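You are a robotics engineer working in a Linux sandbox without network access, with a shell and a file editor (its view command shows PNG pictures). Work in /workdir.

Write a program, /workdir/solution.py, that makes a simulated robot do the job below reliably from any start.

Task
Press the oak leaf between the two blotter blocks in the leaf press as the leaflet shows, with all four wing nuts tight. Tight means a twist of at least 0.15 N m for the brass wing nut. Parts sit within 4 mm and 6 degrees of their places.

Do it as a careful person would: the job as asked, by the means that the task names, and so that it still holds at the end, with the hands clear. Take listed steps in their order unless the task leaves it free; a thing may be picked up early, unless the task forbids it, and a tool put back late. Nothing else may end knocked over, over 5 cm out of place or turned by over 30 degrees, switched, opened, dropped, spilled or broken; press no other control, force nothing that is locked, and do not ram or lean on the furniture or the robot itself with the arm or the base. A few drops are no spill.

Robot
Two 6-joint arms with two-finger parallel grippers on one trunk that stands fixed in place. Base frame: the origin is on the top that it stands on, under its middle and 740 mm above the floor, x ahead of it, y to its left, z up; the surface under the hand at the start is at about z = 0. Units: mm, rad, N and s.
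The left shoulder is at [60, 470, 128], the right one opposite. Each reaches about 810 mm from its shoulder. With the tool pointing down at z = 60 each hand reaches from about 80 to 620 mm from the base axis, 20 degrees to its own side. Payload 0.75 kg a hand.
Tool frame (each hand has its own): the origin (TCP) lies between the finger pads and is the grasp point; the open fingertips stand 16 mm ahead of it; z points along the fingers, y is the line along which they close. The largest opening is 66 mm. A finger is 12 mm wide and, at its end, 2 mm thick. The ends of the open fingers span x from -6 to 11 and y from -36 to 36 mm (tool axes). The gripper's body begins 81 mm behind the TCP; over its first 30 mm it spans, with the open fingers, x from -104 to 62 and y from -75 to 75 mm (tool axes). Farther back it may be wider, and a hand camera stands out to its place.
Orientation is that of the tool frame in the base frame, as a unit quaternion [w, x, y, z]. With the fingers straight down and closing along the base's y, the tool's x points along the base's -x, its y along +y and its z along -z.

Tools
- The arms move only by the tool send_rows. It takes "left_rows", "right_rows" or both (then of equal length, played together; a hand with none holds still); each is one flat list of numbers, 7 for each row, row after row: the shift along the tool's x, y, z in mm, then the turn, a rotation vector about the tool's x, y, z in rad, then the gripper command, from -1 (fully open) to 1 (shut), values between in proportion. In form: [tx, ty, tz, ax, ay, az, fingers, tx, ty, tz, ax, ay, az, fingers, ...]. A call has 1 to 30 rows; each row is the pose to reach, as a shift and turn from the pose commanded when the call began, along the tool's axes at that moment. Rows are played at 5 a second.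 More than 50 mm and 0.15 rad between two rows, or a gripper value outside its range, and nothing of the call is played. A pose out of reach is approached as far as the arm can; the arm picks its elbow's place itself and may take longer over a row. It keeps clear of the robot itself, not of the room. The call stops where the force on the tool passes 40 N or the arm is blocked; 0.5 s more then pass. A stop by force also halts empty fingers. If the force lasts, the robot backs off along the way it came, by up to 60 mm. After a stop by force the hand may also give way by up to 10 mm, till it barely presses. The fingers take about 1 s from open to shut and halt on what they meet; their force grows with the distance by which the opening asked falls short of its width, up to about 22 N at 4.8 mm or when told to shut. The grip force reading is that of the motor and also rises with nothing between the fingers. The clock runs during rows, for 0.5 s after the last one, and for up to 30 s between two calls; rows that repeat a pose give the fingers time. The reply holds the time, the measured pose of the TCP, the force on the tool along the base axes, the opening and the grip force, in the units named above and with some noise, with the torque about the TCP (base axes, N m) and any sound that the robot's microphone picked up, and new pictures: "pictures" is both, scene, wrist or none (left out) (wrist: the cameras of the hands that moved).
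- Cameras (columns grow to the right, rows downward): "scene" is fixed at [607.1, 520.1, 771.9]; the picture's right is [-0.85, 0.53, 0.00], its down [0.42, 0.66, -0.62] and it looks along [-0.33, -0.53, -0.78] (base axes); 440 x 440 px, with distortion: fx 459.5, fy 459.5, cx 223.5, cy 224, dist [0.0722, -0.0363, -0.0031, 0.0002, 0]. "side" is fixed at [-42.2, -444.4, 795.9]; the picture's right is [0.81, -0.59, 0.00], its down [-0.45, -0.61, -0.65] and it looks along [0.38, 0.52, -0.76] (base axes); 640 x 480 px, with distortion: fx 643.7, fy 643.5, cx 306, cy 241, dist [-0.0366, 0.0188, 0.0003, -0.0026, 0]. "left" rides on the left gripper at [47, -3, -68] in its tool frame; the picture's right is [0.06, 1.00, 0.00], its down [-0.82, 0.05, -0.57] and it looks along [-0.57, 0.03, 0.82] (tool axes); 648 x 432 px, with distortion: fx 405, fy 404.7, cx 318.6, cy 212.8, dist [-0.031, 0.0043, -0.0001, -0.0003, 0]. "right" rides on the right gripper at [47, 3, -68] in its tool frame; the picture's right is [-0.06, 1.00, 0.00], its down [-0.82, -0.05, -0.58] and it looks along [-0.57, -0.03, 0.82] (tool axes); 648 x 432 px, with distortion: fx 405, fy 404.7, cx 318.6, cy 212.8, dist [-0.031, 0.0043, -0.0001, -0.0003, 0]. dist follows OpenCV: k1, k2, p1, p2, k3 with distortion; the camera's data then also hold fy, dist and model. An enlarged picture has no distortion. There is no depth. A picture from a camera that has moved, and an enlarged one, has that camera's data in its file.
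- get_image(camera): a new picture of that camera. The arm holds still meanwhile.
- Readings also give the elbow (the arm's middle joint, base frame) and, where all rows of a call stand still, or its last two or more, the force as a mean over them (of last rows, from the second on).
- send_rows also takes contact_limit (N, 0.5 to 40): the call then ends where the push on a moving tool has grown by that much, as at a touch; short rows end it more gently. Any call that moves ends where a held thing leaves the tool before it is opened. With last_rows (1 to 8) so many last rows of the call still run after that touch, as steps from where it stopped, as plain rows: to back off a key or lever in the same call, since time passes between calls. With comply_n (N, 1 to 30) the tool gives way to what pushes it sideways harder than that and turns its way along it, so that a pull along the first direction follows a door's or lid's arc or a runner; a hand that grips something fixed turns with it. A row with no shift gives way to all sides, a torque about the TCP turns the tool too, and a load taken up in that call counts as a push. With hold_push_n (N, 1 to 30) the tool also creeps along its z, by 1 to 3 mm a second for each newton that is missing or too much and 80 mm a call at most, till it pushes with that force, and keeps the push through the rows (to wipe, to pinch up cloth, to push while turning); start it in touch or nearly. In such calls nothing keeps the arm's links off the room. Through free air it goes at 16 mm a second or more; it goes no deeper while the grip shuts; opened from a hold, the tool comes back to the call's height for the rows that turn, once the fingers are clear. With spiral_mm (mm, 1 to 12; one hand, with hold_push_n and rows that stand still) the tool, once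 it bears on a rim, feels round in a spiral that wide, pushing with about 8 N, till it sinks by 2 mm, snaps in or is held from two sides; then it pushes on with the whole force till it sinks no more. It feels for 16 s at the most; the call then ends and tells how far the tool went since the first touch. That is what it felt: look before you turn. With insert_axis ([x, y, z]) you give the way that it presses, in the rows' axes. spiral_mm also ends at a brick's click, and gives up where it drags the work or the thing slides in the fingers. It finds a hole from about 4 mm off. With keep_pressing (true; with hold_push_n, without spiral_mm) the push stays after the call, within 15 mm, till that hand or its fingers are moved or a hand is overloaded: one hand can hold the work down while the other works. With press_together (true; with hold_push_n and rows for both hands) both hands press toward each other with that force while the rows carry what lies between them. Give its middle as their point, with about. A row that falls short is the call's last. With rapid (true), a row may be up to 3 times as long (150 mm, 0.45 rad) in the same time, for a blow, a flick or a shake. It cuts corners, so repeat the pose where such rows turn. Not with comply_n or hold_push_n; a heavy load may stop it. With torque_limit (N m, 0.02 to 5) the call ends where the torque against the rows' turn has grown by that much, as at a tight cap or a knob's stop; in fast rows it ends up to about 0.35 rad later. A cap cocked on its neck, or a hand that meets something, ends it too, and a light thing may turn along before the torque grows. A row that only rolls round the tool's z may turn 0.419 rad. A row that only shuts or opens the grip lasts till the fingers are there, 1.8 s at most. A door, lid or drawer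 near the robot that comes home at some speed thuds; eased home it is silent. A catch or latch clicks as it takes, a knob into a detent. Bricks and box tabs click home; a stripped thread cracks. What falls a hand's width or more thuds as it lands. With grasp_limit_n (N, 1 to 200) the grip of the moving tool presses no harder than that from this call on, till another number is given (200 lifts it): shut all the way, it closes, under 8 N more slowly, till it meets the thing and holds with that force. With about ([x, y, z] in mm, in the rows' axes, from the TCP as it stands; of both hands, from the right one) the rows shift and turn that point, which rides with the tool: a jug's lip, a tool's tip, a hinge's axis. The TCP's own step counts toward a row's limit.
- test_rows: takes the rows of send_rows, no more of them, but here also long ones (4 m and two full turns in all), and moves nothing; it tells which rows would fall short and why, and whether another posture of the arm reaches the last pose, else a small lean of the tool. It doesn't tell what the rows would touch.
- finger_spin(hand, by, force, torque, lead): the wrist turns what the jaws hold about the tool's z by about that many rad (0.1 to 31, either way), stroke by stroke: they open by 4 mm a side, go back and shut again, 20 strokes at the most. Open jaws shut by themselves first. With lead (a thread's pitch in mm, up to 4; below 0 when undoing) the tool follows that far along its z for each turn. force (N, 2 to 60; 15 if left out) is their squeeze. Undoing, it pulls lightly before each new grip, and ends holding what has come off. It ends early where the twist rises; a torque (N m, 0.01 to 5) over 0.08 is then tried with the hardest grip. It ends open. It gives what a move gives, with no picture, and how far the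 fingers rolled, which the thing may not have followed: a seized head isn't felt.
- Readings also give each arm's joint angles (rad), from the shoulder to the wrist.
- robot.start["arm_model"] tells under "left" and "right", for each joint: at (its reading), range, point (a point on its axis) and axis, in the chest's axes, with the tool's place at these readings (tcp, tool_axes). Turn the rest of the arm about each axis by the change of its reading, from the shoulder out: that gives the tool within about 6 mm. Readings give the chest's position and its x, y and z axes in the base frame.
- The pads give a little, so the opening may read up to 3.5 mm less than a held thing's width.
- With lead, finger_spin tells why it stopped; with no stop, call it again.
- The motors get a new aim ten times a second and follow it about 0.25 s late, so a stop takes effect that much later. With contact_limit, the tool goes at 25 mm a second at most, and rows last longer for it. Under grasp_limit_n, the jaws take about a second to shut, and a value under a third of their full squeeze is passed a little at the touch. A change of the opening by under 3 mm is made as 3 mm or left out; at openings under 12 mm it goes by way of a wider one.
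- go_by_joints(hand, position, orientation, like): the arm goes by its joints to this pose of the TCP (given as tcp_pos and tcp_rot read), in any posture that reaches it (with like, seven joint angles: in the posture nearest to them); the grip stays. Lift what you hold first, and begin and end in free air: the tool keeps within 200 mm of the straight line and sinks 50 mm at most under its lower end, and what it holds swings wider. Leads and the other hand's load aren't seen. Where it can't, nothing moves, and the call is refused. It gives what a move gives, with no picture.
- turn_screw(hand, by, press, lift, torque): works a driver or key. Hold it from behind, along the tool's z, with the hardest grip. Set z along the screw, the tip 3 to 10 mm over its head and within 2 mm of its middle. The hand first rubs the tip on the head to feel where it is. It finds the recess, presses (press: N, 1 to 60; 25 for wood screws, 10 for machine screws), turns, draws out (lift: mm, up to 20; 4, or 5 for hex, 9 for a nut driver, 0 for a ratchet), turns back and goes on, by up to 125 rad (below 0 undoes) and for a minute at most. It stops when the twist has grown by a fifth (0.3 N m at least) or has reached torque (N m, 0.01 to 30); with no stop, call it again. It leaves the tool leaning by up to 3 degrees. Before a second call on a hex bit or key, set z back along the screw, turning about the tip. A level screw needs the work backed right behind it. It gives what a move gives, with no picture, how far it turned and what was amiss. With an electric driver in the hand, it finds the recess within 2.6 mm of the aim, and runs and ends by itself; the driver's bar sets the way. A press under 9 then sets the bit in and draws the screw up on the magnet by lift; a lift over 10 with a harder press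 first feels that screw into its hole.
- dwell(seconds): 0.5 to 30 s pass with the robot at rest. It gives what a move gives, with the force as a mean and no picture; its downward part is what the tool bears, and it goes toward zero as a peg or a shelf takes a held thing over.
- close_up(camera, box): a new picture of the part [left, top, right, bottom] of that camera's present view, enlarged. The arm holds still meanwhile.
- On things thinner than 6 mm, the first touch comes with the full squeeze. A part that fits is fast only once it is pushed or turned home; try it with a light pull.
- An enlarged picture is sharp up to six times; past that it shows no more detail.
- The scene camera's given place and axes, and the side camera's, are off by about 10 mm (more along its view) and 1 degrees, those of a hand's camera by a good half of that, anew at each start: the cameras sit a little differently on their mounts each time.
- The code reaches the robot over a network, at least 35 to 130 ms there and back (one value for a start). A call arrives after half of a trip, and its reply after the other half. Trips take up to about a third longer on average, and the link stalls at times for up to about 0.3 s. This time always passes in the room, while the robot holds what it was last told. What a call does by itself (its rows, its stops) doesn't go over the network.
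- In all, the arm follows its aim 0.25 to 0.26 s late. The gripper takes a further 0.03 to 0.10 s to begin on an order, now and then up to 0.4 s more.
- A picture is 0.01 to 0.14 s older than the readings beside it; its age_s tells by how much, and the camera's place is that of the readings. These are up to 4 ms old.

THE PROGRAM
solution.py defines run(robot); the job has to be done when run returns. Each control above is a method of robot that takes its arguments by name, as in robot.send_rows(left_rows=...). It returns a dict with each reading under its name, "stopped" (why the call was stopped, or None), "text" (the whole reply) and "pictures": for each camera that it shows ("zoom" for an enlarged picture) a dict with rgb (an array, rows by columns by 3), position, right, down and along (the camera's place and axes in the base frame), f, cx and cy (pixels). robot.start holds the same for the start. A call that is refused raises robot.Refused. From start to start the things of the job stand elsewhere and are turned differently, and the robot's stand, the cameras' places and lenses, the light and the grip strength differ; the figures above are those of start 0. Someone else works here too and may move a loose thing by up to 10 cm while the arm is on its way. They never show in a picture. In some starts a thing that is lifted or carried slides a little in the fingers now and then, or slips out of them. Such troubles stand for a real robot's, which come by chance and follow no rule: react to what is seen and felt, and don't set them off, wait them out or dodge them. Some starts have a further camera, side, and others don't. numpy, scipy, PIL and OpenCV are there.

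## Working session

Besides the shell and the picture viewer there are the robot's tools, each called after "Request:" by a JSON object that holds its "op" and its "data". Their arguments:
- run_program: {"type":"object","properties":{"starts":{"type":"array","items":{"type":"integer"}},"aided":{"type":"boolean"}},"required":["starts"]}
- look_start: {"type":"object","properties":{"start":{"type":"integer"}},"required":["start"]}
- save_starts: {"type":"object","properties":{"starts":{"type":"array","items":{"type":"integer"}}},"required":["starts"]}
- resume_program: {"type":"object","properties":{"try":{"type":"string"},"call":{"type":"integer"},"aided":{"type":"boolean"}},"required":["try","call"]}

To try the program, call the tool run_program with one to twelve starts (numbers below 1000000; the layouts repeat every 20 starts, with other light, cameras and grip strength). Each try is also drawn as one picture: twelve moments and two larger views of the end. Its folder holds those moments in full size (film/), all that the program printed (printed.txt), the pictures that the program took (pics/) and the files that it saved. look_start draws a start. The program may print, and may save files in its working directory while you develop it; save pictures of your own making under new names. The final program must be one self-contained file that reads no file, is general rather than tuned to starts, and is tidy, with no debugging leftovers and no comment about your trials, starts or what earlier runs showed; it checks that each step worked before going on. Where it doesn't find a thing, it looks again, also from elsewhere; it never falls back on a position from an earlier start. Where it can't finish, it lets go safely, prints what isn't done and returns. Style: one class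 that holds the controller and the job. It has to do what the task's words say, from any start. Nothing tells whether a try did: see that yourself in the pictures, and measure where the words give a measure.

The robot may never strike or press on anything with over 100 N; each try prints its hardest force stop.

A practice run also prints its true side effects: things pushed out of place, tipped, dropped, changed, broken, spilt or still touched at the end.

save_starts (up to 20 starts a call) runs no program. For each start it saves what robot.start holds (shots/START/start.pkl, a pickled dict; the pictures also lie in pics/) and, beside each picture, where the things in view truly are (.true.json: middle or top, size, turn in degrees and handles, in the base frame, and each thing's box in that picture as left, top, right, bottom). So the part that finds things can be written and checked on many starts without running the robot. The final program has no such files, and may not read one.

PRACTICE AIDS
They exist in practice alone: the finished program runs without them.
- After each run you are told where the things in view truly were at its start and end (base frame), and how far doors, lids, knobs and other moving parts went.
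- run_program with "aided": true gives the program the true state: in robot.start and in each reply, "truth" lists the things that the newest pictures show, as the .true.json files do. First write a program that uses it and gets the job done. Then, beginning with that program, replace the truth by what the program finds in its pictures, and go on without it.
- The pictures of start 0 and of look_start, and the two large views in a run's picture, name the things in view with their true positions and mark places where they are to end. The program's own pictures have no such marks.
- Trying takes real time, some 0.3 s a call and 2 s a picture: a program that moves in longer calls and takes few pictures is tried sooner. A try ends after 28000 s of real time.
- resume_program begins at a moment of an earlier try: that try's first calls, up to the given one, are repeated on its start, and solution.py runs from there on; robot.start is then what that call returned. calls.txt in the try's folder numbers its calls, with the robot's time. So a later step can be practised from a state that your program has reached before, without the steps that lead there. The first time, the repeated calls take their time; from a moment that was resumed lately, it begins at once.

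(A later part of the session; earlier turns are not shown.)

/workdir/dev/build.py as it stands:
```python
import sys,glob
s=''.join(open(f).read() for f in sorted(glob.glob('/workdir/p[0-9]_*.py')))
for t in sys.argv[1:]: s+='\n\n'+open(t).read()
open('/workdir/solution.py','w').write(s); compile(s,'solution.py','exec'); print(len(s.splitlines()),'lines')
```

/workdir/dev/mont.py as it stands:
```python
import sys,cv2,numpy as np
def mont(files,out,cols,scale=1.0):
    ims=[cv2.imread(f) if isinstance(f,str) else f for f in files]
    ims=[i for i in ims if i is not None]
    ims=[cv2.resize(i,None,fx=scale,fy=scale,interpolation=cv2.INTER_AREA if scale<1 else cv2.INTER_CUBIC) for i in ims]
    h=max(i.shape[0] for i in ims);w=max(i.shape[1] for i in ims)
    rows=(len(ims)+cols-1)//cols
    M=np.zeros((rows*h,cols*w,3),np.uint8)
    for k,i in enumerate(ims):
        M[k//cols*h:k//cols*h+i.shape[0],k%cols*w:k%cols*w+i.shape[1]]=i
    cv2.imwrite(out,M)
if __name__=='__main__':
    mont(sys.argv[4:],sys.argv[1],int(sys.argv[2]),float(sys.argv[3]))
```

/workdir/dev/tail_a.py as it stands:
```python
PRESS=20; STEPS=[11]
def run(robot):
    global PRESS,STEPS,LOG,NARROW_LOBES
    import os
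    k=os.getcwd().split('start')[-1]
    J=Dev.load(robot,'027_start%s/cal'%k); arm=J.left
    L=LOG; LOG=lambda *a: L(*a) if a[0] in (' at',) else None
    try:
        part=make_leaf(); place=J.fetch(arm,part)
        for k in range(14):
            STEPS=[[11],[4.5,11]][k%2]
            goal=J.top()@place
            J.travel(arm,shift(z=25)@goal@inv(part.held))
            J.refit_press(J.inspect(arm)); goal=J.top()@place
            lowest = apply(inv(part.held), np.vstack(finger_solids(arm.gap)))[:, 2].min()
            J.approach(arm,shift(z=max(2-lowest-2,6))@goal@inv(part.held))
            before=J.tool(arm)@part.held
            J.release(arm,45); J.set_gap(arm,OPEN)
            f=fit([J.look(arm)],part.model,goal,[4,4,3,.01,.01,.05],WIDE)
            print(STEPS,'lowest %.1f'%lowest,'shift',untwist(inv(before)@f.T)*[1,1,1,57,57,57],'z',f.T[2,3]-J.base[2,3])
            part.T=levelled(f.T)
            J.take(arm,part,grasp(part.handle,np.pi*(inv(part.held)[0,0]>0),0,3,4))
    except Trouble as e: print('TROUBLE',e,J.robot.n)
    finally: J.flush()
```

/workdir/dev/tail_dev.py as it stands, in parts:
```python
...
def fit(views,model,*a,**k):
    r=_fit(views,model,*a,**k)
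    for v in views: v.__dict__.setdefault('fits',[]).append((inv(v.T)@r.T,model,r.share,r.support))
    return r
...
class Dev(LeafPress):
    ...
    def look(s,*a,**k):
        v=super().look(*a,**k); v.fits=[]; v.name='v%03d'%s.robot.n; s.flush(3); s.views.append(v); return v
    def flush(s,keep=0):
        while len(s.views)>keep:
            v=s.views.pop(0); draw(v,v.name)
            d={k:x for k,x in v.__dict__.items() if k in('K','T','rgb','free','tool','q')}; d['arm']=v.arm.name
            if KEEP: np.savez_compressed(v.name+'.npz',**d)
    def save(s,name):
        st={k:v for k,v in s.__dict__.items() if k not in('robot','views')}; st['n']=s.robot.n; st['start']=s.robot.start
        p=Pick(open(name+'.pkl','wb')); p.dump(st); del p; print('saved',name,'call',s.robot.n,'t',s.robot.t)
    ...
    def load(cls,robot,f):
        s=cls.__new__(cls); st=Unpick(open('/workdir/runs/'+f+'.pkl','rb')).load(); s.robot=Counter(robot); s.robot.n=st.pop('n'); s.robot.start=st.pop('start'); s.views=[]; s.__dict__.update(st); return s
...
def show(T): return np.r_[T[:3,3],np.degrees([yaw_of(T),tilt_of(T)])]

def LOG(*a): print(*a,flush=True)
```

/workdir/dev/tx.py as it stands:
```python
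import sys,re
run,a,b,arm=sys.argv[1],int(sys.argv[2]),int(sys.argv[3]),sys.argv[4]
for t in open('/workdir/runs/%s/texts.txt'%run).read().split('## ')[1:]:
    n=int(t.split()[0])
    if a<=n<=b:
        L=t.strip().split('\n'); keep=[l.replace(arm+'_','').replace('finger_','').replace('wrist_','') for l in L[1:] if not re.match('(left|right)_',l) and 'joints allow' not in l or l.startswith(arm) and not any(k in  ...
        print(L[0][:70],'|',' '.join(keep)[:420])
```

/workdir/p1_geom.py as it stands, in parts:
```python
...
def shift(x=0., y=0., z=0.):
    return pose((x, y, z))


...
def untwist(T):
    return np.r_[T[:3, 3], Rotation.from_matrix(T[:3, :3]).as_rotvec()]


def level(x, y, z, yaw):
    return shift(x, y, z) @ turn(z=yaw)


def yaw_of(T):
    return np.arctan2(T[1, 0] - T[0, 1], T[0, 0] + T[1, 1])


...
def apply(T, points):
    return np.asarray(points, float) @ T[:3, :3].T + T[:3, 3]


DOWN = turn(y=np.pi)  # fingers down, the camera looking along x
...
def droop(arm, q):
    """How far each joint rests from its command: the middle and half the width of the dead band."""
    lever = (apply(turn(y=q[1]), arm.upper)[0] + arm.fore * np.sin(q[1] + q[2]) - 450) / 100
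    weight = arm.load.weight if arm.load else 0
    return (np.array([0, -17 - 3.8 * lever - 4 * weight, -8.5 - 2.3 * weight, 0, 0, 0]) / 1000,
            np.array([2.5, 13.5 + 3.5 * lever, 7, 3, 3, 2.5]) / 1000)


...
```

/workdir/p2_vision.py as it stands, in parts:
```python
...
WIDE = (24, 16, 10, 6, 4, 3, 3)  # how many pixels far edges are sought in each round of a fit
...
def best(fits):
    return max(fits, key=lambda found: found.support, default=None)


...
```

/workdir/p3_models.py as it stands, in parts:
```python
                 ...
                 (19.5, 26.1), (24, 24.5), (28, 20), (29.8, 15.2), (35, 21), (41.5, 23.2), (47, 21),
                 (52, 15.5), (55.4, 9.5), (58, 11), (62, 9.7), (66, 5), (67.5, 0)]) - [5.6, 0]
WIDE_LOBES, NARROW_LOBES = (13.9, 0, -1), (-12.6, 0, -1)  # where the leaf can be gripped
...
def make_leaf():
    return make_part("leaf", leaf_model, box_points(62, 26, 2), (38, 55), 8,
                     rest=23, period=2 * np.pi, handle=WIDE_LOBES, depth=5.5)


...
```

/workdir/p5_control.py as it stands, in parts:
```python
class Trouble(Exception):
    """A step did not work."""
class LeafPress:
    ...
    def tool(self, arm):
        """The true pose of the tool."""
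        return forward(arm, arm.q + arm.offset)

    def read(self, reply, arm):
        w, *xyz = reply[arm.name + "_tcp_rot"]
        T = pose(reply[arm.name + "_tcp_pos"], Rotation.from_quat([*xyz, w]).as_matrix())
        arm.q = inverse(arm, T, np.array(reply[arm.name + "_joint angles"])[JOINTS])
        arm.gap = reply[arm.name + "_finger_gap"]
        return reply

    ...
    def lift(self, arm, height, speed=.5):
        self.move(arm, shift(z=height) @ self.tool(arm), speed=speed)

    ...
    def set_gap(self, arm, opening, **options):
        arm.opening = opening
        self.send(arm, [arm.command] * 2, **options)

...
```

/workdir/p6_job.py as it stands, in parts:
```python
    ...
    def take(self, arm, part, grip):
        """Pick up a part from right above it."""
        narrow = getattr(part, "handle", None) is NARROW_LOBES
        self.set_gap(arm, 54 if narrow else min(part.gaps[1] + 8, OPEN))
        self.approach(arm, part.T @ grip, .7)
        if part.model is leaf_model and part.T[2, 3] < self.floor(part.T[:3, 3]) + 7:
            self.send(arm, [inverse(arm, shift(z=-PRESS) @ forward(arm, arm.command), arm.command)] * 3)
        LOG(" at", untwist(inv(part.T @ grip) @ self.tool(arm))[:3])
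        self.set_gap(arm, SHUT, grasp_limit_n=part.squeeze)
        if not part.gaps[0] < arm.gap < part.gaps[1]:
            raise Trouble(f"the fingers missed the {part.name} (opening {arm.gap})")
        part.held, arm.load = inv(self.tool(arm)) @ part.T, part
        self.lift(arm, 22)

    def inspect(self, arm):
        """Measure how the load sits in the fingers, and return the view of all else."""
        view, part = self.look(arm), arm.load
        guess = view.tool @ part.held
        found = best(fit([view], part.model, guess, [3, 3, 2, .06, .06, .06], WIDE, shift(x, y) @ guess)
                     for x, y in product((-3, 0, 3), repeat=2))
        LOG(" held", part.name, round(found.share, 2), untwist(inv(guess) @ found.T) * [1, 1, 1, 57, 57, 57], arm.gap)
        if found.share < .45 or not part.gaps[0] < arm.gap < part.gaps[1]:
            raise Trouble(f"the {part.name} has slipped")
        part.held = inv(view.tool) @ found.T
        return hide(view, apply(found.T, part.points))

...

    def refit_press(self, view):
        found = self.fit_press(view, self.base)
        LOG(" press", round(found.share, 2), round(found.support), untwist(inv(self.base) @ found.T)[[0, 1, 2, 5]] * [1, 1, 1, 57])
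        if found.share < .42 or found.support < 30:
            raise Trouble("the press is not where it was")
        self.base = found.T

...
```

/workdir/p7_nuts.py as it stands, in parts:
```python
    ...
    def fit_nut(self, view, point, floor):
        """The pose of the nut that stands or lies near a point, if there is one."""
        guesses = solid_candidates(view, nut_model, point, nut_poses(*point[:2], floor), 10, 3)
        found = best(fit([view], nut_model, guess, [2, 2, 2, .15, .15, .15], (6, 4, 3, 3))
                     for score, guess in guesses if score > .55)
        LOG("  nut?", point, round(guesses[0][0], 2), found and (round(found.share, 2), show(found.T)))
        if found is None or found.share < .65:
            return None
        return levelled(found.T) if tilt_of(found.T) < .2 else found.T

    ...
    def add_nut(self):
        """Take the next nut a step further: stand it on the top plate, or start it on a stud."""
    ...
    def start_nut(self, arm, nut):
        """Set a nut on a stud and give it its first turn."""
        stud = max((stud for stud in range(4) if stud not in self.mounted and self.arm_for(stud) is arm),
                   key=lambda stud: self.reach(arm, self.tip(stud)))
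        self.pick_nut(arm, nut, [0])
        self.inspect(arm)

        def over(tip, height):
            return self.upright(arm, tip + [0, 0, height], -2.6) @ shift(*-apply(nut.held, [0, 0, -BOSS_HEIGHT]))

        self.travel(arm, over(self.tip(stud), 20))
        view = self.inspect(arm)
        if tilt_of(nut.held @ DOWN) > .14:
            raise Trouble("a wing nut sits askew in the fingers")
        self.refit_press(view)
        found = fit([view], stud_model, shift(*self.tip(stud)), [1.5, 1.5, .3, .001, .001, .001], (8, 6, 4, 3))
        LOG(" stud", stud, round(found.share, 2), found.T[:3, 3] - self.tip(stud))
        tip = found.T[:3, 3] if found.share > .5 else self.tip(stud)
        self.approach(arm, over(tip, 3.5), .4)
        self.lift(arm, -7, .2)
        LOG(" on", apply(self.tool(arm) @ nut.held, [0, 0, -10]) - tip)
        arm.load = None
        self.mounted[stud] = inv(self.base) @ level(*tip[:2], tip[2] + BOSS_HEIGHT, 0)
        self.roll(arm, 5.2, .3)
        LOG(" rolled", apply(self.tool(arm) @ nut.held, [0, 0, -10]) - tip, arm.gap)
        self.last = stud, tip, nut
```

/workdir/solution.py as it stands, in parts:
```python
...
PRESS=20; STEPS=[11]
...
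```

```bash
cd /workdir && sed -i 's/(67.5, 0)\]) - \[5.6, 0\]/(67.5, 0)]) * 1.01 - [5.65, 0]/' p3_models.py && sed -i 's/^PRESS=20/PRESS=5/; s/part=make_leaf(); place/part=make_leaf(); part.squeeze=12; place/' dev/tail_a.py && python3 dev/build.py dev/tail_dev.py dev/tail_a.py; python3 dev/tx.py 028_start4 60 67 left
```

```text
1362 lines
60 send_rows {} [2]  | time: 123.5 tcp_pos: [316.2, 37.2, 45.0] force: [-0.9, 3.1, -2.3] torque: [-0.11, -0.13, -0.07] gap: 62.1 force: 0.1
61 send_rows {} [1]  | time: 124.3 tcp_pos: [314.1, 36.0, 45.0] force: [3.4, -6.5, 0.7] torque: [0.24, 0.04, -0.01] gap: 62.1 force: 0.0
62 send_rows {} [2]  | time: 125.3 tcp_pos: [314.0, 36.0, 45.1] force: [3.2, -4.8, -0.3] torque: [0.22, 0.0, 0.0] gap: 62.1 force: 0.0
63 send_rows {} [1]  | time: 126.0 tcp_pos: [315.0, 36.4, 45.1] force: [0.5, -1.6, -0.6] torque: [-0.03, 0.08, 0.01] gap: 62.1 force: 0.0
64 send_rows {} [2]  | time: 127.0 tcp_pos: [315.3, 36.5, 45.2] force: [1.4, -2.3, -1.1] torque: [0.0, 0.1, 0.02] gap: 62.1 force: 0.1
65 send_rows {} [3]  | time: 128.2 tcp_pos: [316.3, 34.5, 45.2] force: [-1.1, 1.6, 23.1] torque: [1.05, 0.65, 0.04] gap: 63.5 force: 4.5
66 send_rows {'grasp_limit_n': 8} [2]  | time: 133.9 tcp_pos: [315.8, 35.6, 45.0] force: [-9.4, 16.3, 20.1] torque: [0.46, 0.29, 0.01] gap: 60.6 force: 5.8
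```

Request:
{"op": "resume_program", "data": {"try": "027_start4", "call": 32}}

```text
start 4: the program ran to its end; ended at 345 s after 242 calls; force stops 0; side effects: press leaf is still touched; picture: runs/029_start4/film.png
truly, at the start (base frame, mm): leaf press base middle [297.0, 29.0, 40.0], turned 25.0 degrees; blotter block middle [210.0, 220.0, 26.0], turned -90.0 degrees; blotter block middle [390.0, 220.0, 26.0], turned -90.0 degrees; orange oak leaf middle [300.0, 225.0, 22.0], turned -90.0 degrees; press top plate middle [230.0, -255.0, 43.0], turned -90.0 degrees; brass wing nut middle [335.0, -215.0, 20.0], turned -90.0 degrees; brass wing nut middle [405.0, -215.0, 20.0], turned -90.0 degrees; brass wing nut middle [335.0, -295.0, 20.0], turned -90.0 degrees; brass wing nut middle [405.0, -295.0, 20.0], turned -90.0 degrees; press parts board middle [305.0, -15.0, 11.0], turned -90.0 degrees; leaf press leaflet middle [561.0, 4.0, 133.0], turned -89.0 degrees
truly, at the end (base frame, mm): leaf press base middle [297.0, 28.0, 40.0], turned 25.0 degrees; blotter block middle [210.0, 220.0, 26.0], turned -90.0 degrees; blotter block middle [390.0, 220.0, 26.0], turned -90.0 degrees; orange oak leaf middle [291.0, 26.0, 56.0], turned 23.0 degrees; press top plate middle [230.0, -255.0, 43.0], turned -90.0 degrees; brass wing nut middle [335.0, -215.0, 20.0], turned -90.0 degrees; brass wing nut middle [405.0, -215.0, 20.0], turned -90.0 degrees; brass wing nut middle [335.0, -295.0, 20.0], turned -90.0 degrees; brass wing nut middle [405.0, -295.0, 20.0], turned -90.0 degrees; press parts board middle [305.0, -15.0, 11.0], turned -90.0 degrees; leaf press leaflet middle [561.0, 4.0, 133.0], turned -89.0 degrees; striped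 runner middle [341.0, 479.0, 15.0], its own corners [[341.0, 455.0, 1.0], [194.0, 528.0, 25.0], [211.0, 397.0, 1.0], [498.0, 447.0, 1.0]], 25% lying open
 at [-0.19  0.37 -0.38]
[11] lowest -6.0 shift [ 0.14 -0.07 -4.35 -0.38 -0.24 -0.  ] z 2.4772318356065526
 at [ 0.3   0.34 -2.44]
[4.5, 11] lowest -3.4 shift [ 1.05  0.2  -3.41 -0.02 -0.15 -0.26] z 3.335888766293582
 at [-0.39 -0.04 -2.35]
[11] lowest -3.3 shift [ 0.83  0.6  -4.   -0.4   0.13 -0.35] z 2.7875537136237796
 at [ 0.14 -1.01 -2.5 ]
[4.5, 11] lowest -2.7 shift [-0.36 -0.01 -4.06 -0.62  0.05 -0.4 ] z 3.712899742143467
 at [-0.15  0.34 -1.54]
[11] lowest -2.9 shift [-0.01  0.28 -3.94 -0.11  0.29 -0.35] z 3.320957545656249
 at [ 0.04 -0.24 -1.76]
[4.5, 11] lowest -3.5 shift [ 0.8   0.17 -4.18 -0.35  0.07 -0.44] z 2.9783810501338017
 at [-0.01 -1.27 -2.16]
[11] lowest -2.7 shift [ 0.3   0.05 -4.67 -0.25 -0.   -0.25] z 2.702173757888847
 at [-0.9  -2.   -2.62]
[4.5, 11] lowest -3.3 shift [ 1.1   0.26 -5.02 -0.57 -0.1  -0.42] z 2.960234188616237
 at [-0.54 -1.34 -2.39]
[11] lowest -3.0 shift [ 0.5   0.17 -4.12 -0.34  0.07 -0.3 ] z 3.301627504441857
 at [-0.8  -1.56 -2.25]
[4.5, 11] lowest -2.8 shift [ 0.57  0.49 -4.19 -0.23  0.2  -0.32] z 2.7953216858866554
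 at [-0.33 -0.54 -2.17]
[11] lowest -3.6 shift [ 0.83  0.2  -3.74 -0.25 -0.46 -0.68] z 3.1948129101220566
 at [-0.33 -0.94 -2.05]
TROUBLE the leaf has slipped 274
```

```bash
cd /workdir && grep -E "held|share" runs/029_start4/printed.txt | tail -2; python3 dev/tx.py 029_start4 266 275 left; cat > dev/tail_a.py <<'E'
STEPS=[11]
def run(robot):
    J=Dev.load(robot,'027_start4/cal'); arm=J.left
    J.read(robot.start,arm); arm.command=arm.q+droop(arm,arm.q)[0]
    def see():
        v=J.look(arm)
        f=fit([v],leaf_model,J.base@shift(z=13),[4,4,4,.03,.03,.05],WIDE); print(arm.gap,show(J.tool(arm)),untwist(inv(J.base)@f.T)*[1,1,1,57,57,57],f.share)
    see()
    gap=arm.gap
    for more in STEPS:
        J.set_gap(arm,gap+more,grasp_limit_n=200); see()
    J.lift(arm,12,.3); see()
    J.flush()
E
python3 dev/build.py dev/tail_dev.py dev/tail_a.py
```

```text
266 send_rows {} [1]  | time: 337.5 tcp_pos: [314.6, 35.6, 44.6] force: [-2.1, 3.9, -0.6] torque: [0.01, 0.09, 0.03] gap: 62.1 force: 0.0
267 send_rows {} [2]  | time: 338.5 tcp_pos: [314.6, 35.5, 44.7] force: [-1.4, 3.3, -1.3] torque: [-0.05, 0.08, 0.02] gap: 62.1 force: 0.0
268 send_rows {} [1]  | time: 339.3 tcp_pos: [315.1, 36.0, 44.8] force: [0.5, -1.1, 0.9] torque: [0.11, 0.14, 0.04] gap: 62.1 force: 0.0
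269 send_rows {} [2]  | time: 340.2 tcp_pos: [315.2, 36.1, 44.7] force: [3.6, -6.4, 1.0] torque: [0.23, 0.25, 0.07] gap: 62.1 force: 0.1
270 send_rows {} [3]  | time: 341.4 tcp_pos: [315.5, 35.5, 44.6] force: [2.8, -5.6, 5.9] torque: [0.46, 0.34, 0.04] gap: 62.3 force: 1.0
271 send_rows {'grasp_limit_n': 12} [2]  | time: 343.2 tcp_pos: [315.5, 35.8, 44.5] force: [-1.8, 1.6, 2.5] torque: [0.02, 0.09, -0.03] gap: 50.8 force: 9.7
272 send_rows {} [3]  | time: 344.3 tcp_pos: [316.5, 35.5, 65.4] force: [0.5, -0.3, -7.0] torque: [-0.32, -0.1, -0.02] gap: 50.8 force: 10.4
273 send_rows {} [2]  | time: 345.3 tcp_pos: [315.0, 35.8, 66.2] force: [0.5, -1.6, -7.3] torque: [-0.31, -0.21, -0.05] gap: 50.8 force: 9.7
274 get_image {'camera': 'left'} []  | taken
1351 lines
```

Request:
{"op": "resume_program", "data": {"try": "027_start4", "call": 79}}

```text
start 4: the program ran to its end; ended at 163 s after 5 calls; force stops 0; side effects: none; picture: runs/030_start4/film.png
truly, at the start (base frame, mm): leaf press base middle [297.0, 29.0, 40.0], turned 25.0 degrees; blotter block middle [210.0, 220.0, 26.0], turned -90.0 degrees; blotter block middle [390.0, 220.0, 26.0], turned -90.0 degrees; orange oak leaf middle [300.0, 225.0, 22.0], turned -90.0 degrees; press top plate middle [230.0, -255.0, 43.0], turned -90.0 degrees; brass wing nut middle [335.0, -215.0, 20.0], turned -90.0 degrees; brass wing nut middle [405.0, -215.0, 20.0], turned -90.0 degrees; brass wing nut middle [335.0, -295.0, 20.0], turned -90.0 degrees; brass wing nut middle [405.0, -295.0, 20.0], turned -90.0 degrees; press parts board middle [305.0, -15.0, 11.0], turned -90.0 degrees; leaf press leaflet middle [561.0, 4.0, 133.0], turned -89.0 degrees
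truly, at the end (base frame, mm): leaf press base middle [297.0, 29.0, 40.0], turned 25.0 degrees; blotter block middle [210.0, 220.0, 26.0], turned -90.0 degrees; blotter block middle [297.0, 29.0, 34.0], turned 25.0 degrees; orange oak leaf middle [293.0, 28.0, 39.0], turned 25.0 degrees; press top plate middle [230.0, -255.0, 43.0], turned -90.0 degrees; brass wing nut middle [335.0, -215.0, 20.0], turned -90.0 degrees; brass wing nut middle [405.0, -215.0, 20.0], turned -90.0 degrees; brass wing nut middle [335.0, -295.0, 20.0], turned -90.0 degrees; brass wing nut middle [405.0, -295.0, 20.0], turned -90.0 degrees; press parts board middle [305.0, -15.0, 11.0], turned -90.0 degrees; leaf press leaflet middle [561.0, 4.0, 133.0], turned -89.0 degrees; striped runner middle [341.0, 479.0, 15.0], its own corners [[341.0, 455.0, 1.0], [194.0, 528.0, 25.0], [211.0, 397.0, 1.0], [498.0, 447.0, 1.0]], 25% lying open
51.3 [309.98  32.09  55.32  26.62 179.23] [-0.35  0.38 12.81 -0.34 -0.52 -0.37] 0.726434301628786
61.2 [309.68  31.89  55.43  22.69 179.31] [-0.53  0.3  11.    0.02 -0.05 -0.45] 0.7304347826086957
61.2 [309.14  33.03  67.06  34.03 179.31] [-0.34  0.48 10.83  0.06 -0.03 -0.42] 0.8156509590359916
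```

```bash
cd /workdir && ls runs/029_start4/v*.jpg | tail -4; python3 dev/mont.py /tmp/m.png 2 1.0 $(ls runs/029_start4/v*.jpg | tail -4)
```

```text
runs/029_start4/v240.jpg
runs/029_start4/v252.jpg
runs/029_start4/v260.jpg
runs/029_start4/v274.jpg
```

View /tmp/m.png

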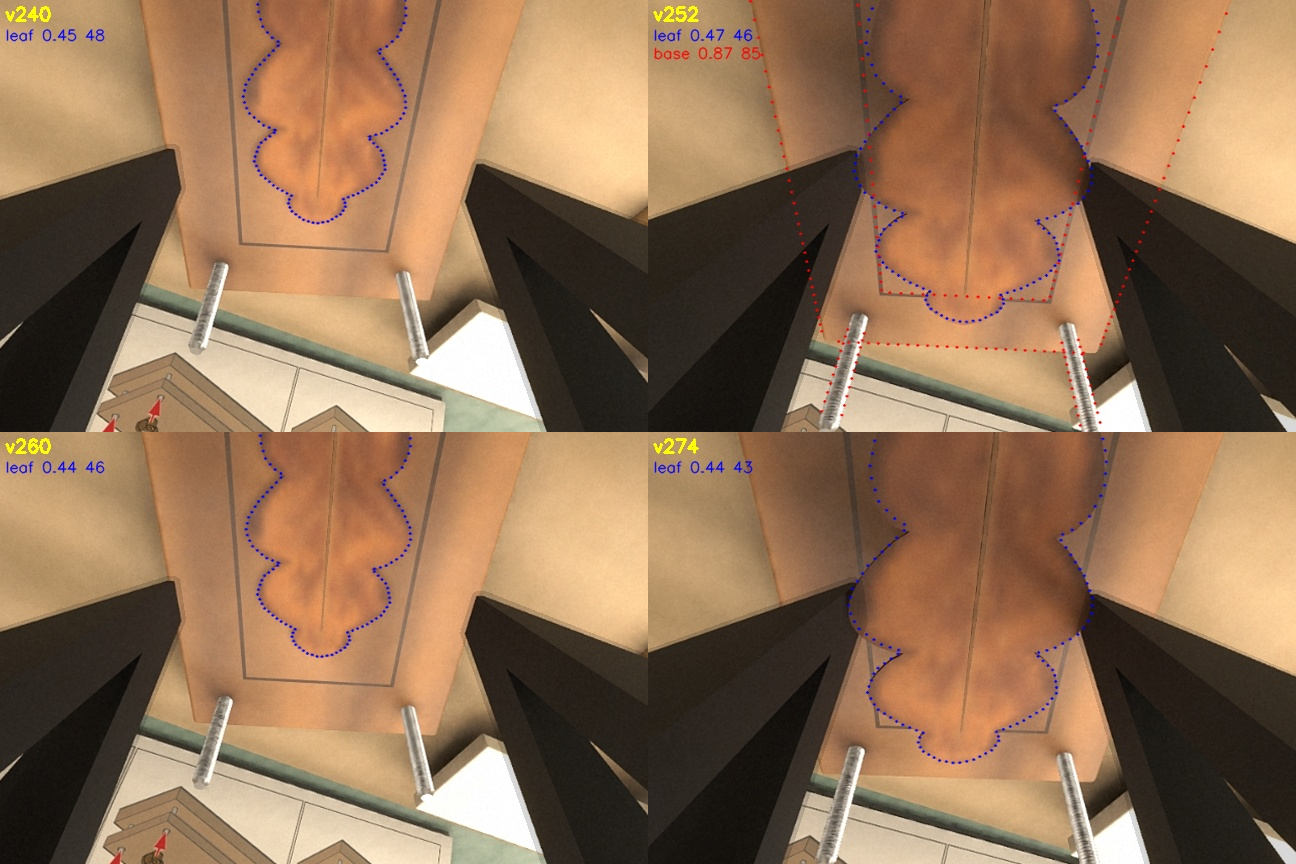

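```bash
cd /workdir && python3 - <<'E'
s=open('p6_job.py').read()
s=s.replace("shift(z=-PRESS)","shift(z=-5)").replace("for more in STEPS:","for more in (4.5, 11):  # in two steps, as a light part may spring aside")
s=s.replace("if found.share < .45 or not part.gaps[0]","if found.share < .35 or not part.gaps[0]")
open('p6_job.py','w').write(s)
s=open('p3_models.py').read()
s=s.replace("(38, 55), 8,","(38, 55), 10,")
open('p3_models.py','w').write(s)
E
cat runs/017_start7/printed.txt | tail -30; grep -n -A22 "finger_spin" runs/017_start7/texts.txt | grep -v "^.*left_" | head -60; sed -n '/^def run/,$p' runs/017_start7/solution.py
```

```text
seat [-1.16 -0.92 -6.79 -0.01  0.    0.  ]
plate 0.7751790812164446 [266.17 -49.76  53.16  -6.38   0.52]
nut 0.6160993555119482 [ 400.25 -212.04   18.58  -91.64    0.59]
 at [-0.57  0.05  0.16  0.01 -0.    0.  ]
gap 35.1
held 0.7314871296095077 [-2.95 -0.02  2.01  0.83  1.66  0.37]
stud [173.39 -78.63  52.36]
over [-0.1   0.11 -4.09 -0.01  0.   -0.  ] [ 1.32  0.22  1.74 -0.05  1.18 -2.4 ]
down [-0.03  0.29  5.35 -0.   -0.    0.01] [0.4, 1.2, 4.8]
  see 0.83 [  3.02   2.57   3.32 122.97  10.7 ]
roll 1.0 [-1.49 -0.68 -5.87] q5 -1.41 [0.3, 3.7, 3.0] [-0.41, 0.08, -0.02] None 32.2
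roll 1.0 [-2.01 -2.72 -5.84] q5 -0.41 [0.6, 2.3, 2.3] [-0.32, 0.05, 0.05] None 32.2
roll 1.0 [-1.38 -2.54 -6.07] q5 0.59 [1.7, 5.5, 3.5] [-0.07, -0.04, 0.04] None 32.2
roll 1.0 [-0.45 -2.73 -7.26] q5 1.59 [0.9, -4.7, 1.7] [0.38, -0.15, 0.09] None 32.2
roll 1.0 [-0.31 -1.9  -7.33] q5 2.59 [1.5, 0.7, 7.2] [-0.3, 0.0, 0.02] None 32.0
  see 0.84 [  -1.61    0.54    1.92 -163.45    6.8 ]
  see 0.66 [  -1.59   -0.96   -0.65 -162.98    1.61]
roll -3.141592653589793 [-1.46 -5.12 -7.54] q5 -0.54 [0.3, -1.0, 1.6] [0.05, 0.08, -0.04] None 48.1
roll 3.141592653589793 [-2.2  -0.38 -8.2 ] q5 2.59 [1.0, 1.5, 3.2] [-0.35, -0.01, 0.04] None 32.2
  see 0.24 [  -1.65   -3.57   -6.2  -158.9     7.57]
roll -3.141592653589793 [-1.69 -5.64 -8.63] q5 -0.54 [0.5, 0.8, 0.6] [-0.09, 0.13, -0.03] None 47.3
roll 3.141592653589793 [-2.09 -1.16 -8.98] q5 2.59 [2.3, 3.6, 1.6] [-0.19, 0.15, -0.03] None 32.2
  see 0.37 [  -0.56   -4.25   -7.82 -161.96    5.22]
roll -3.141592653589793 [-2.07 -5.86 -9.24] q5 -0.54 [-1.6, -7.2, -1.7] [0.32, -0.17, 0.05] None 47.3
roll 3.141592653589793 [-2.   -1.49 -9.4 ] q5 2.6 [0.1, -1.3, -0.9] [0.16, 0.03, -0.02] None 32.2
  see 0.37 [  -0.85   -3.38   -7.47 -161.48    6.99]
def run(robot):
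    J=Dev.load(robot,'015_start7/plate'); arm=J.right; part=J.plate; goal=J.goal
    try:
        J.move(arm,shift(z=-2)@goal@inv(part.held),speed=.15); print('seat',untwist(inv(goal)@J.tool(arm)@part.held))
        J.set_gap(arm,66); J.move(arm,shift(z=60)@J.tool(arm))
        v=J.overlook(arm,goal[:3,3],280); f=fit([v],plate_model,goal,[4,4,4,.02,.02,.03]); print('plate',f.share,show(f.T)); J.top=f.T
        nut=level(401.5,-211,19,np.radians(88))
        grip=turn(z=np.pi/2)@DOWN@shift(z=-12)
        if strain(arm,nut@FLIP@grip)[1]<strain(arm,nut@grip)[1]: nut=nut@FLIP
        J.travel(arm,shift(z=40)@nut@grip); J.set_gap(arm,52)
        f=nutfit([J.look(arm,nut[:3,3],28)],nut); print('nut',f.share,show(f.T)); nut=level(*f.T[:2,3],19,yaw_of(f.T))
        J.move(arm,shift(z=12)@nut@grip); J.move(arm,nut@grip,speed=.3); J.trim(arm,nut@grip,.5)
        print(' at',untwist(inv(nut@grip)@J.tool(arm)))
        J.set_gap(arm,-1,grasp_limit_n=15); print('gap',arm.gap)
        held=inv(J.tool(arm))@nut
        J.move(arm,shift(z=15)@J.tool(arm),speed=.3)
        v=J.look(arm,apply(J.tool(arm)@held,[0,0,0]),28); f=fit([v],nut_model,v.tool@held,[3,3,2,.1,.1,.1],(40,24,16,10,6,4,3)); held=inv(v.tool)@f.T; print('held',f.share,untwist(inv(grip)@inv(held))*[1,1,1,57,57,57])
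        stud=min(apply(J.top,STUDS),key=lambda p:norm(p-arm.shoulder)); print('stud',stud)
        tip=J.base[2,3]+STUD_HEIGHT
        G=min((level(*stud[:2],tip+10,a)@inv(held) for a in np.arange(0,6.28,.1)),key=lambda T:abs(strain(arm,T)[0][5]+2.5))
        J.travel(arm,shift(z=25)@G,140); J.look(arm); J.look(arm,[*stud[:2],tip+10],40)
        J.move(arm,shift(z=5)@G,speed=.3); J.trim(arm,shift(z=5)@G,.4); print('over',untwist(inv(G)@J.tool(arm)),arm.q)
        J.look(arm,[*stud[:2],tip+10],40)
        J.G,J.held,J.stud=G,held,stud
        def roll(a,n=None,**o):
            n=n or int(abs(a)/.4)+1
            r=J.read(J.robot.send_rows(right_rows=np.ravel([[0,0,0,0,0,a*k/n,arm.fingers] for k in range(1,n+1)]).tolist(),**o),arm)
            arm.command=arm.command+[0,0,0,0,0,a]
            print('roll',a,(J.tool(arm)@held)[:3,3]-[*stud[:2],tip+10],'q5',round(arm.q[5],2),r['right_force'],r['right_wrist_torque'],r['stopped'],arm.gap)
        def see():
            v=J.look(arm,apply(J.tool(arm)@held,[0,0,0]),28); f=fit([v],nut_model,v.tool@held,[3,3,3,.1,.1,.2],(40,24,16,10,6,4,3)); print('  see',round(f.share,2),show(f.T)-[*stud[:2],tip+10,0,0])
        r=J.move(arm,shift(z=-4)@G,speed=.2); print('down',untwist(inv(G)@J.tool(arm)),r['right_force']); see()
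        for k in range(5): roll(1.)
        see()
        for k in range(3):
            J.set_gap(arm,48); see(); roll(-np.pi); J.set_gap(arm,-1); roll(np.pi)
        J.set_gap(arm,48); see()
    finally: J.flush()
```

```bash
cd /workdir && cat > dev/tail_a.py <<'E'
def run(robot):
    import os
    k=os.getcwd().split('start')[-1]
    J=Dev.load(robot,'027_start%s/closed'%k)
    try:
        J.add_nut()
        J.save('started')
    except Trouble as e: print('TROUBLE',e,J.robot.n)
    finally: J.flush()
E
python3 dev/build.py dev/tail_dev.py dev/tail_a.py
```

```text
1347 lines
```

Request:
{"op": "resume_program", "data": {"try": "027_start4", "call": 196}}

```text
start 4: the program ran to its end; ended at 343 s after 16 calls; force stops 0; side effects: press nut is still touched; picture: runs/031_start4/film.png
truly, at the start (base frame, mm): leaf press base middle [297.0, 29.0, 40.0], turned 25.0 degrees; blotter block middle [210.0, 220.0, 26.0], turned -90.0 degrees; blotter block middle [390.0, 220.0, 26.0], turned -90.0 degrees; orange oak leaf middle [300.0, 225.0, 22.0], turned -90.0 degrees; press top plate middle [230.0, -255.0, 43.0], turned -90.0 degrees; brass wing nut middle [335.0, -215.0, 20.0], turned -90.0 degrees; brass wing nut middle [405.0, -215.0, 20.0], turned -90.0 degrees; brass wing nut middle [335.0, -295.0, 20.0], turned -90.0 degrees; brass wing nut middle [405.0, -295.0, 20.0], turned -90.0 degrees; press parts board middle [305.0, -15.0, 11.0], turned -90.0 degrees; leaf press leaflet middle [561.0, 4.0, 133.0], turned -89.0 degrees
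truly, at the end (base frame, mm): leaf press base middle [297.0, 29.0, 40.0], turned 25.0 degrees; blotter block middle [297.0, 30.0, 44.0], turned 25.0 degrees; blotter block middle [297.0, 29.0, 33.0], turned 26.0 degrees; orange oak leaf middle [293.0, 28.0, 39.0], turned 25.0 degrees; press top plate middle [297.0, 30.0, 72.0], turned -155.0 degrees; brass wing nut middle [335.0, -215.0, 20.0], turned -90.0 degrees; brass wing nut middle [405.0, -215.0, 20.0], turned -90.0 degrees; brass wing nut middle [335.0, -295.0, 20.0], turned -90.0 degrees; brass wing nut middle [197.0, 27.0, 100.0], turned 134.0 degrees; press parts board middle [305.0, -15.0, 11.0], turned -90.0 degrees; striped runner middle [341.0, 479.0, 15.0], its own corners [[341.0, 455.0, 1.0], [194.0, 528.0, 25.0], [211.0, 397.0, 1.0], [498.0, 447.0, 1.0]], 25% lying open; leaf press leaflet middle [561.0, 4.0, 133.0], turned -89.0 degrees
  nut? [ 398.5 -298.5   17. ] 0.96 (np.float64(0.95), array([ 399.05, -301.23,   18.96,   89.34,    1.01]))
  nut? [ 329.5 -219.    17. ] 0.95 (np.float64(0.97), array([ 329.48, -219.94,   19.06,   89.34,    0.35]))
  nut? [ 329.5 -297.    17. ] 0.84 (np.float64(0.98), array([ 328.65, -300.5 ,   18.4 ,   89.71,    1.04]))
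  nut? [ 400.  -220.5   17. ] 0.93 (np.float64(0.92), array([ 399.8 , -220.67,   20.37,   89.45,    1.82]))
  nut? [ 499.  -190.5   17. ] 0.45 None
  nut? [ 539.5 -184.5   17. ] 0.44 None
  nut? [ 262. -318.   17.] 0.29 None
  nut? [ 464.5 -208.5   17. ] 0.4 None
  nut? [ 514. -147.   17.] 0.39 None
  nut? [ 262.  -202.5   17. ] 0.36 None
nut [ 399.05 -301.23   18.96   89.34    0.  ] ['right']
  nut? [ 399.05 -301.23   17.  ] 0.98 (np.float64(0.96), array([ 397.86, -301.23,   19.36,   89.51,    0.46]))
 at [ 0.09 -0.1   0.42]
 held wing nut 1.0 [ 0.06  0.21  0.74 -0.89 -0.14 -0.15] 35.1
 held wing nut 0.98 [-0.   -0.13 -0.26 -0.42 -0.02  0.12] 35.1
 press 0.58 28 [ 2.01  0.46 -1.19 -0.23]
TROUBLE the press is not where it was 212
```

```bash
cd /workdir && python3 dev/mont.py /tmp/m.png 2 1.1 $(ls runs/031_start4/v*.jpg | tail -4)
```

```text
(no output)
```

View /tmp/m.png

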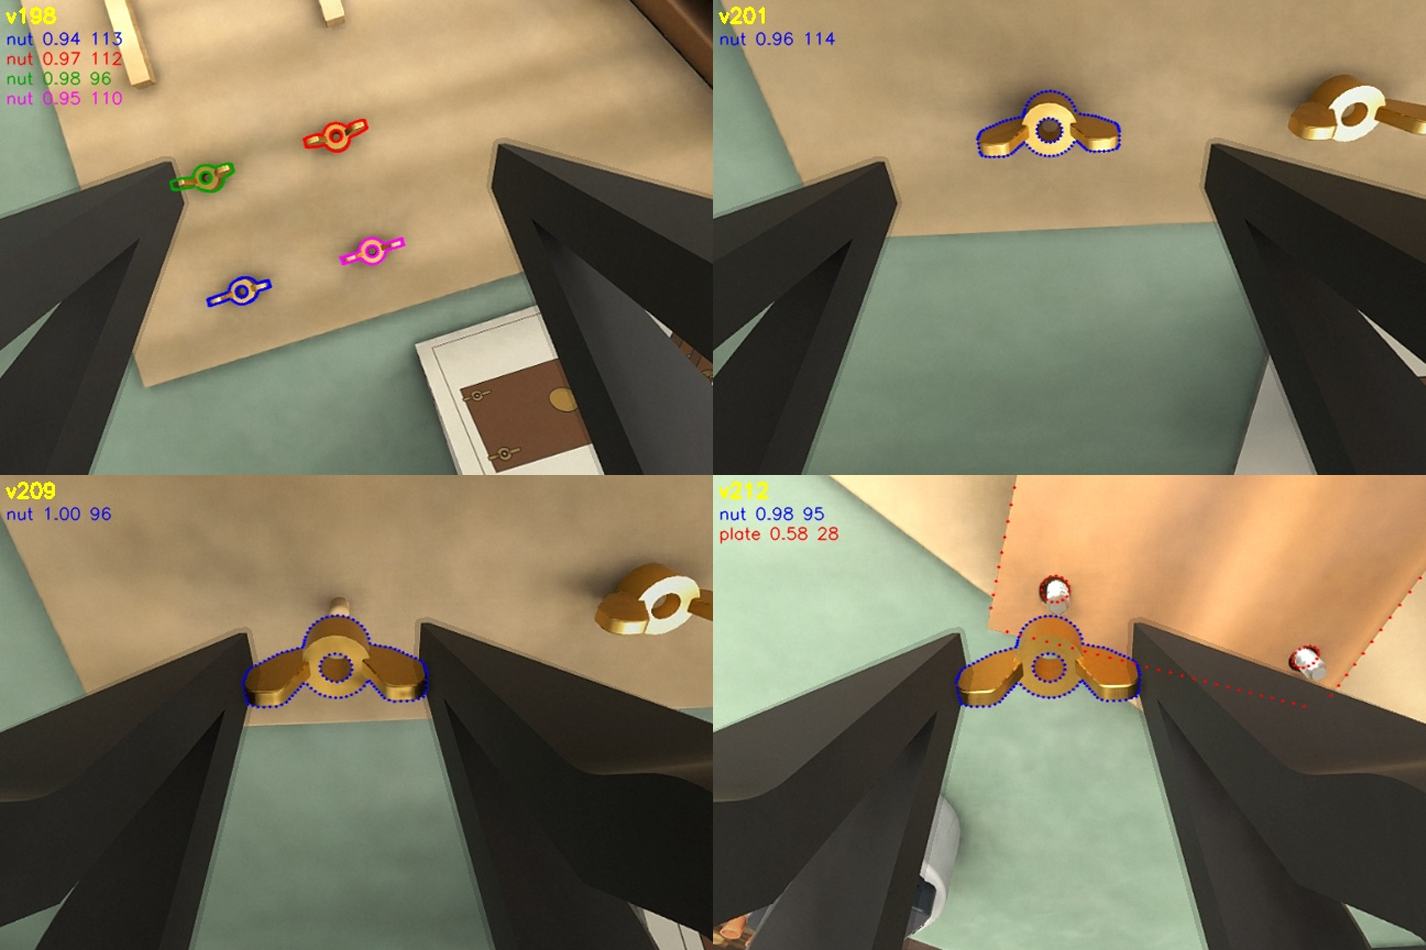

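```bash
cd /workdir && python3 - <<'E'
s=open('p7_nuts.py').read()
s=s.replace("over(self.tip(stud), 20))","over(self.tip(stud), 30))")
s=s.replace('''        self.refit_press(view)
        found = fit([view], stud_model''','''        self.refit_press(view, 12)
        found = fit([view], stud_model''')
s=s.replace('''        tip = found.T[:3, 3] if found.share > .5 else self.tip(stud)
''','''        if found.share < .45:
            raise Trouble("the press is not where it was")
        tip = found.T[:3, 3]
''')
s=s.replace('''LOG("  nut?", point, round(guesses[0][0], 2), found and (round(found.share, 2), show(found.T)))''','''LOG(*(("  nut?", round(guesses[0][0], 2), round(found.share, 2), show(found.T)) if found else ()))''')
open('p7_nuts.py','w').write(s)
s=open('p6_job.py').read()
s=s.replace("def refit_press(self, view):","def refit_press(self, view, support=30):").replace("found.support < 30:","found.support < support:")
open('p6_job.py','w').write(s)
s=open('dev/tail_dev.py').read()
s=s.replace("def LOG(*a): print(*a,flush=True)","def LOG(*a):\n    if a: print(*a,flush=True)")
open('dev/tail_dev.py','w').write(s)
E
python3 dev/build.py dev/tail_dev.py dev/tail_a.py
```

```text
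1350 lines
```

Request:
{"op": "resume_program", "data": {"try": "027_start4", "call": 196}}

```text
start 4: the program ran to its end; ended at 360 s after 30 calls; force stops 0; side effects: press nut is still touched; picture: runs/032_start4/film.png
truly, at the start (base frame, mm): leaf press base middle [297.0, 29.0, 40.0], turned 25.0 degrees; blotter block middle [210.0, 220.0, 26.0], turned -90.0 degrees; blotter block middle [390.0, 220.0, 26.0], turned -90.0 degrees; orange oak leaf middle [300.0, 225.0, 22.0], turned -90.0 degrees; press top plate middle [230.0, -255.0, 43.0], turned -90.0 degrees; brass wing nut middle [335.0, -215.0, 20.0], turned -90.0 degrees; brass wing nut middle [405.0, -215.0, 20.0], turned -90.0 degrees; brass wing nut middle [335.0, -295.0, 20.0], turned -90.0 degrees; brass wing nut middle [405.0, -295.0, 20.0], turned -90.0 degrees; press parts board middle [305.0, -15.0, 11.0], turned -90.0 degrees; leaf press leaflet middle [561.0, 4.0, 133.0], turned -89.0 degrees
truly, at the end (base frame, mm): leaf press base middle [297.0, 29.0, 40.0], turned 25.0 degrees; press top plate middle [296.0, 30.0, 72.0], turned -155.0 degrees; brass wing nut middle [335.0, -215.0, 20.0], turned -90.0 degrees; brass wing nut middle [405.0, -215.0, 20.0], turned -90.0 degrees; brass wing nut middle [335.0, -295.0, 20.0], turned -90.0 degrees; brass wing nut middle [200.0, 27.0, 78.0], turned -163.0 degrees; press parts board middle [305.0, -15.0, 11.0], turned -90.0 degrees; striped runner middle [341.0, 479.0, 15.0], its own corners [[341.0, 455.0, 1.0], [194.0, 528.0, 25.0], [211.0, 397.0, 1.0], [498.0, 447.0, 1.0]], 25% lying open; leaf press leaflet middle [561.0, 4.0, 133.0], turned -89.0 degrees
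  nut? 0.97 0.97 [ 399.14 -301.49   18.74   89.3     0.96]
  nut? 0.94 0.99 [ 399.8  -220.88   20.87   89.02    2.3 ]
  nut? 0.95 0.98 [ 329.5  -220.08   18.72   89.25    0.68]
  nut? 0.84 1.0 [ 328.62 -300.83   18.02   89.3     1.44]
nut [ 399.14 -301.49   18.74   89.3     0.  ] ['right']
  nut? 0.98 0.95 [ 397.98 -301.37   19.6    89.5     0.69]
 at [-0.3   0.33  0.77]
 held wing nut 1.0 [ 0.43  0.3   0.26 -0.41 -0.28 -0.1 ] 35.1
 held wing nut 0.98 [-0.   -0.16 -0.31 -0.49 -0.14  0.14] 35.1
 press 0.59 32 [ 1.79  0.55 -1.16 -0.26]
 stud 1 0.95 [-0.28 -1.07  0.02]
 on [ 0.43  0.44 -2.75]
 rolled [-1.7   1.29 -4.56] 35.1
saved started call 226 t 359.9
```

```bash
cd /workdir && cat > dev/tail_a.py <<'E'
def run(robot):
    J=Dev.load(robot,'032_start4/started'); arm=J.right
    stud,tip,nut=J.last
    def st(tag,r=None):
        r=J.robot.last
        print(tag,'t',r['time'],apply(J.tool(arm)@nut.held,[0,0,-10])-tip,'q5 %.2f'%arm.q[5],arm.gap,r['right_finger_force'],r['right_force'],r['right_wrist_torque'],r['stopped'])
    try:
        J.lift(arm,5,.2); st('pull')
        J.lift(arm,-1,.2); st('back')
        for k in range(3):
            r=J.read(J.robot.finger_spin(hand='right',by=15,force=15,torque=.2,lead=1.25),arm); st('spin')
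            print([l for l in r['text'].splitlines() if not l.startswith(('left','right','chest','time'))])
            v=J.look(arm); f=best(fit([v],nut_model,level(*tip[:2],tip[2]+4,y),[3,3,3,.03,.03,.3],WIDE) for y in np.arange(0,3.14,.3)); print('  see',round(f.share,2),show(f.T)-[*tip,0,0],np.degrees(yaw_of(v.tool@DOWN)))
    except Trouble as e: print('TROUBLE',e,J.robot.n)
    finally: J.flush()
E
python3 dev/build.py dev/tail_dev.py dev/tail_a.py
```

```text
1356 lines
```

Request:
{"op": "resume_program", "data": {"try": "032_start4", "call": 226}}

```text
start 4: the program ran to its end; ended at 445 s after 8 calls; force stops 0; side effects: press nut is still touched; picture: runs/033_start4/film.png
truly, at the start (base frame, mm): leaf press base middle [297.0, 29.0, 40.0], turned 25.0 degrees; blotter block middle [210.0, 220.0, 26.0], turned -90.0 degrees; blotter block middle [390.0, 220.0, 26.0], turned -90.0 degrees; orange oak leaf middle [300.0, 225.0, 22.0], turned -90.0 degrees; press top plate middle [230.0, -255.0, 43.0], turned -90.0 degrees; brass wing nut middle [335.0, -215.0, 20.0], turned -90.0 degrees; brass wing nut middle [405.0, -215.0, 20.0], turned -90.0 degrees; brass wing nut middle [335.0, -295.0, 20.0], turned -90.0 degrees; brass wing nut middle [405.0, -295.0, 20.0], turned -90.0 degrees; press parts board middle [305.0, -15.0, 11.0], turned -90.0 degrees; leaf press leaflet middle [561.0, 4.0, 133.0], turned -89.0 degrees
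truly, at the end (base frame, mm): leaf press base middle [297.0, 29.0, 40.0], turned 25.0 degrees; press top plate middle [297.0, 30.0, 72.0], turned -155.0 degrees; brass wing nut middle [335.0, -215.0, 20.0], turned -90.0 degrees; brass wing nut middle [405.0, -215.0, 20.0], turned -90.0 degrees; brass wing nut middle [335.0, -295.0, 20.0], turned -90.0 degrees; brass wing nut middle [200.0, 27.0, 78.0], turned 74.0 degrees; press parts board middle [305.0, -15.0, 11.0], turned -90.0 degrees; striped runner middle [341.0, 479.0, 15.0], its own corners [[341.0, 455.0, 1.0], [194.0, 528.0, 25.0], [211.0, 397.0, 1.0], [498.0, 447.0, 1.0]], 25% lying open; leaf press leaflet middle [561.0, 4.0, 133.0], turned -89.0 degrees
pull t 360.9 [-0.07  0.23 -0.52] q5 2.59 35.4 12.6 [-1.3, -4.6, -9.8] [0.32, -0.08, 0.02] None
back t 361.8 [-0.14  1.14 -0.45] q5 2.59 35.1 12.6 [3.0, 6.5, -4.7] [0.34, 0.08, 0.0] None
spin t 381.0 [-1.81 -0.62 -0.59] q5 1.68 2.9 17.0 [0.5, -0.8, 0.0] [-0.01, 0.11, 0.0] the grip shut on nothing
['fingers rolled: 0.0', 'strokes: 0', 'stopped: the grip shut on nothing']
  see 0.74 [ -0.04  -1.81   1.19 159.27   0.39] -21.675639072509934
spin t 406.2 [-0.61  2.12 -0.82] q5 3.06 2.9 17.1 [-1.6, -0.7, -0.6] [0.18, -0.18, -0.01] the arm has no room for the strokes
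['fingers rolled: 0.925', 'strokes: 4', 'stopped: the arm has no room for the strokes']
  see 0.87 [-1.26 -0.06  7.29 78.83  1.76] -101.33739628862013
spin t 445.0 [0.1 0.9 0.8] q5 3.06 2.9 17.3 [0.2, 10.0, 0.6] [-0.34, -0.07, 0.05] the arm has no room for the strokes
['fingers rolled: 0.052', 'strokes: 3', 'stopped: the arm has no room for the strokes']
  see 0.99 [-0.66 -0.05  7.6  73.16  1.15] -102.12535998258983
```

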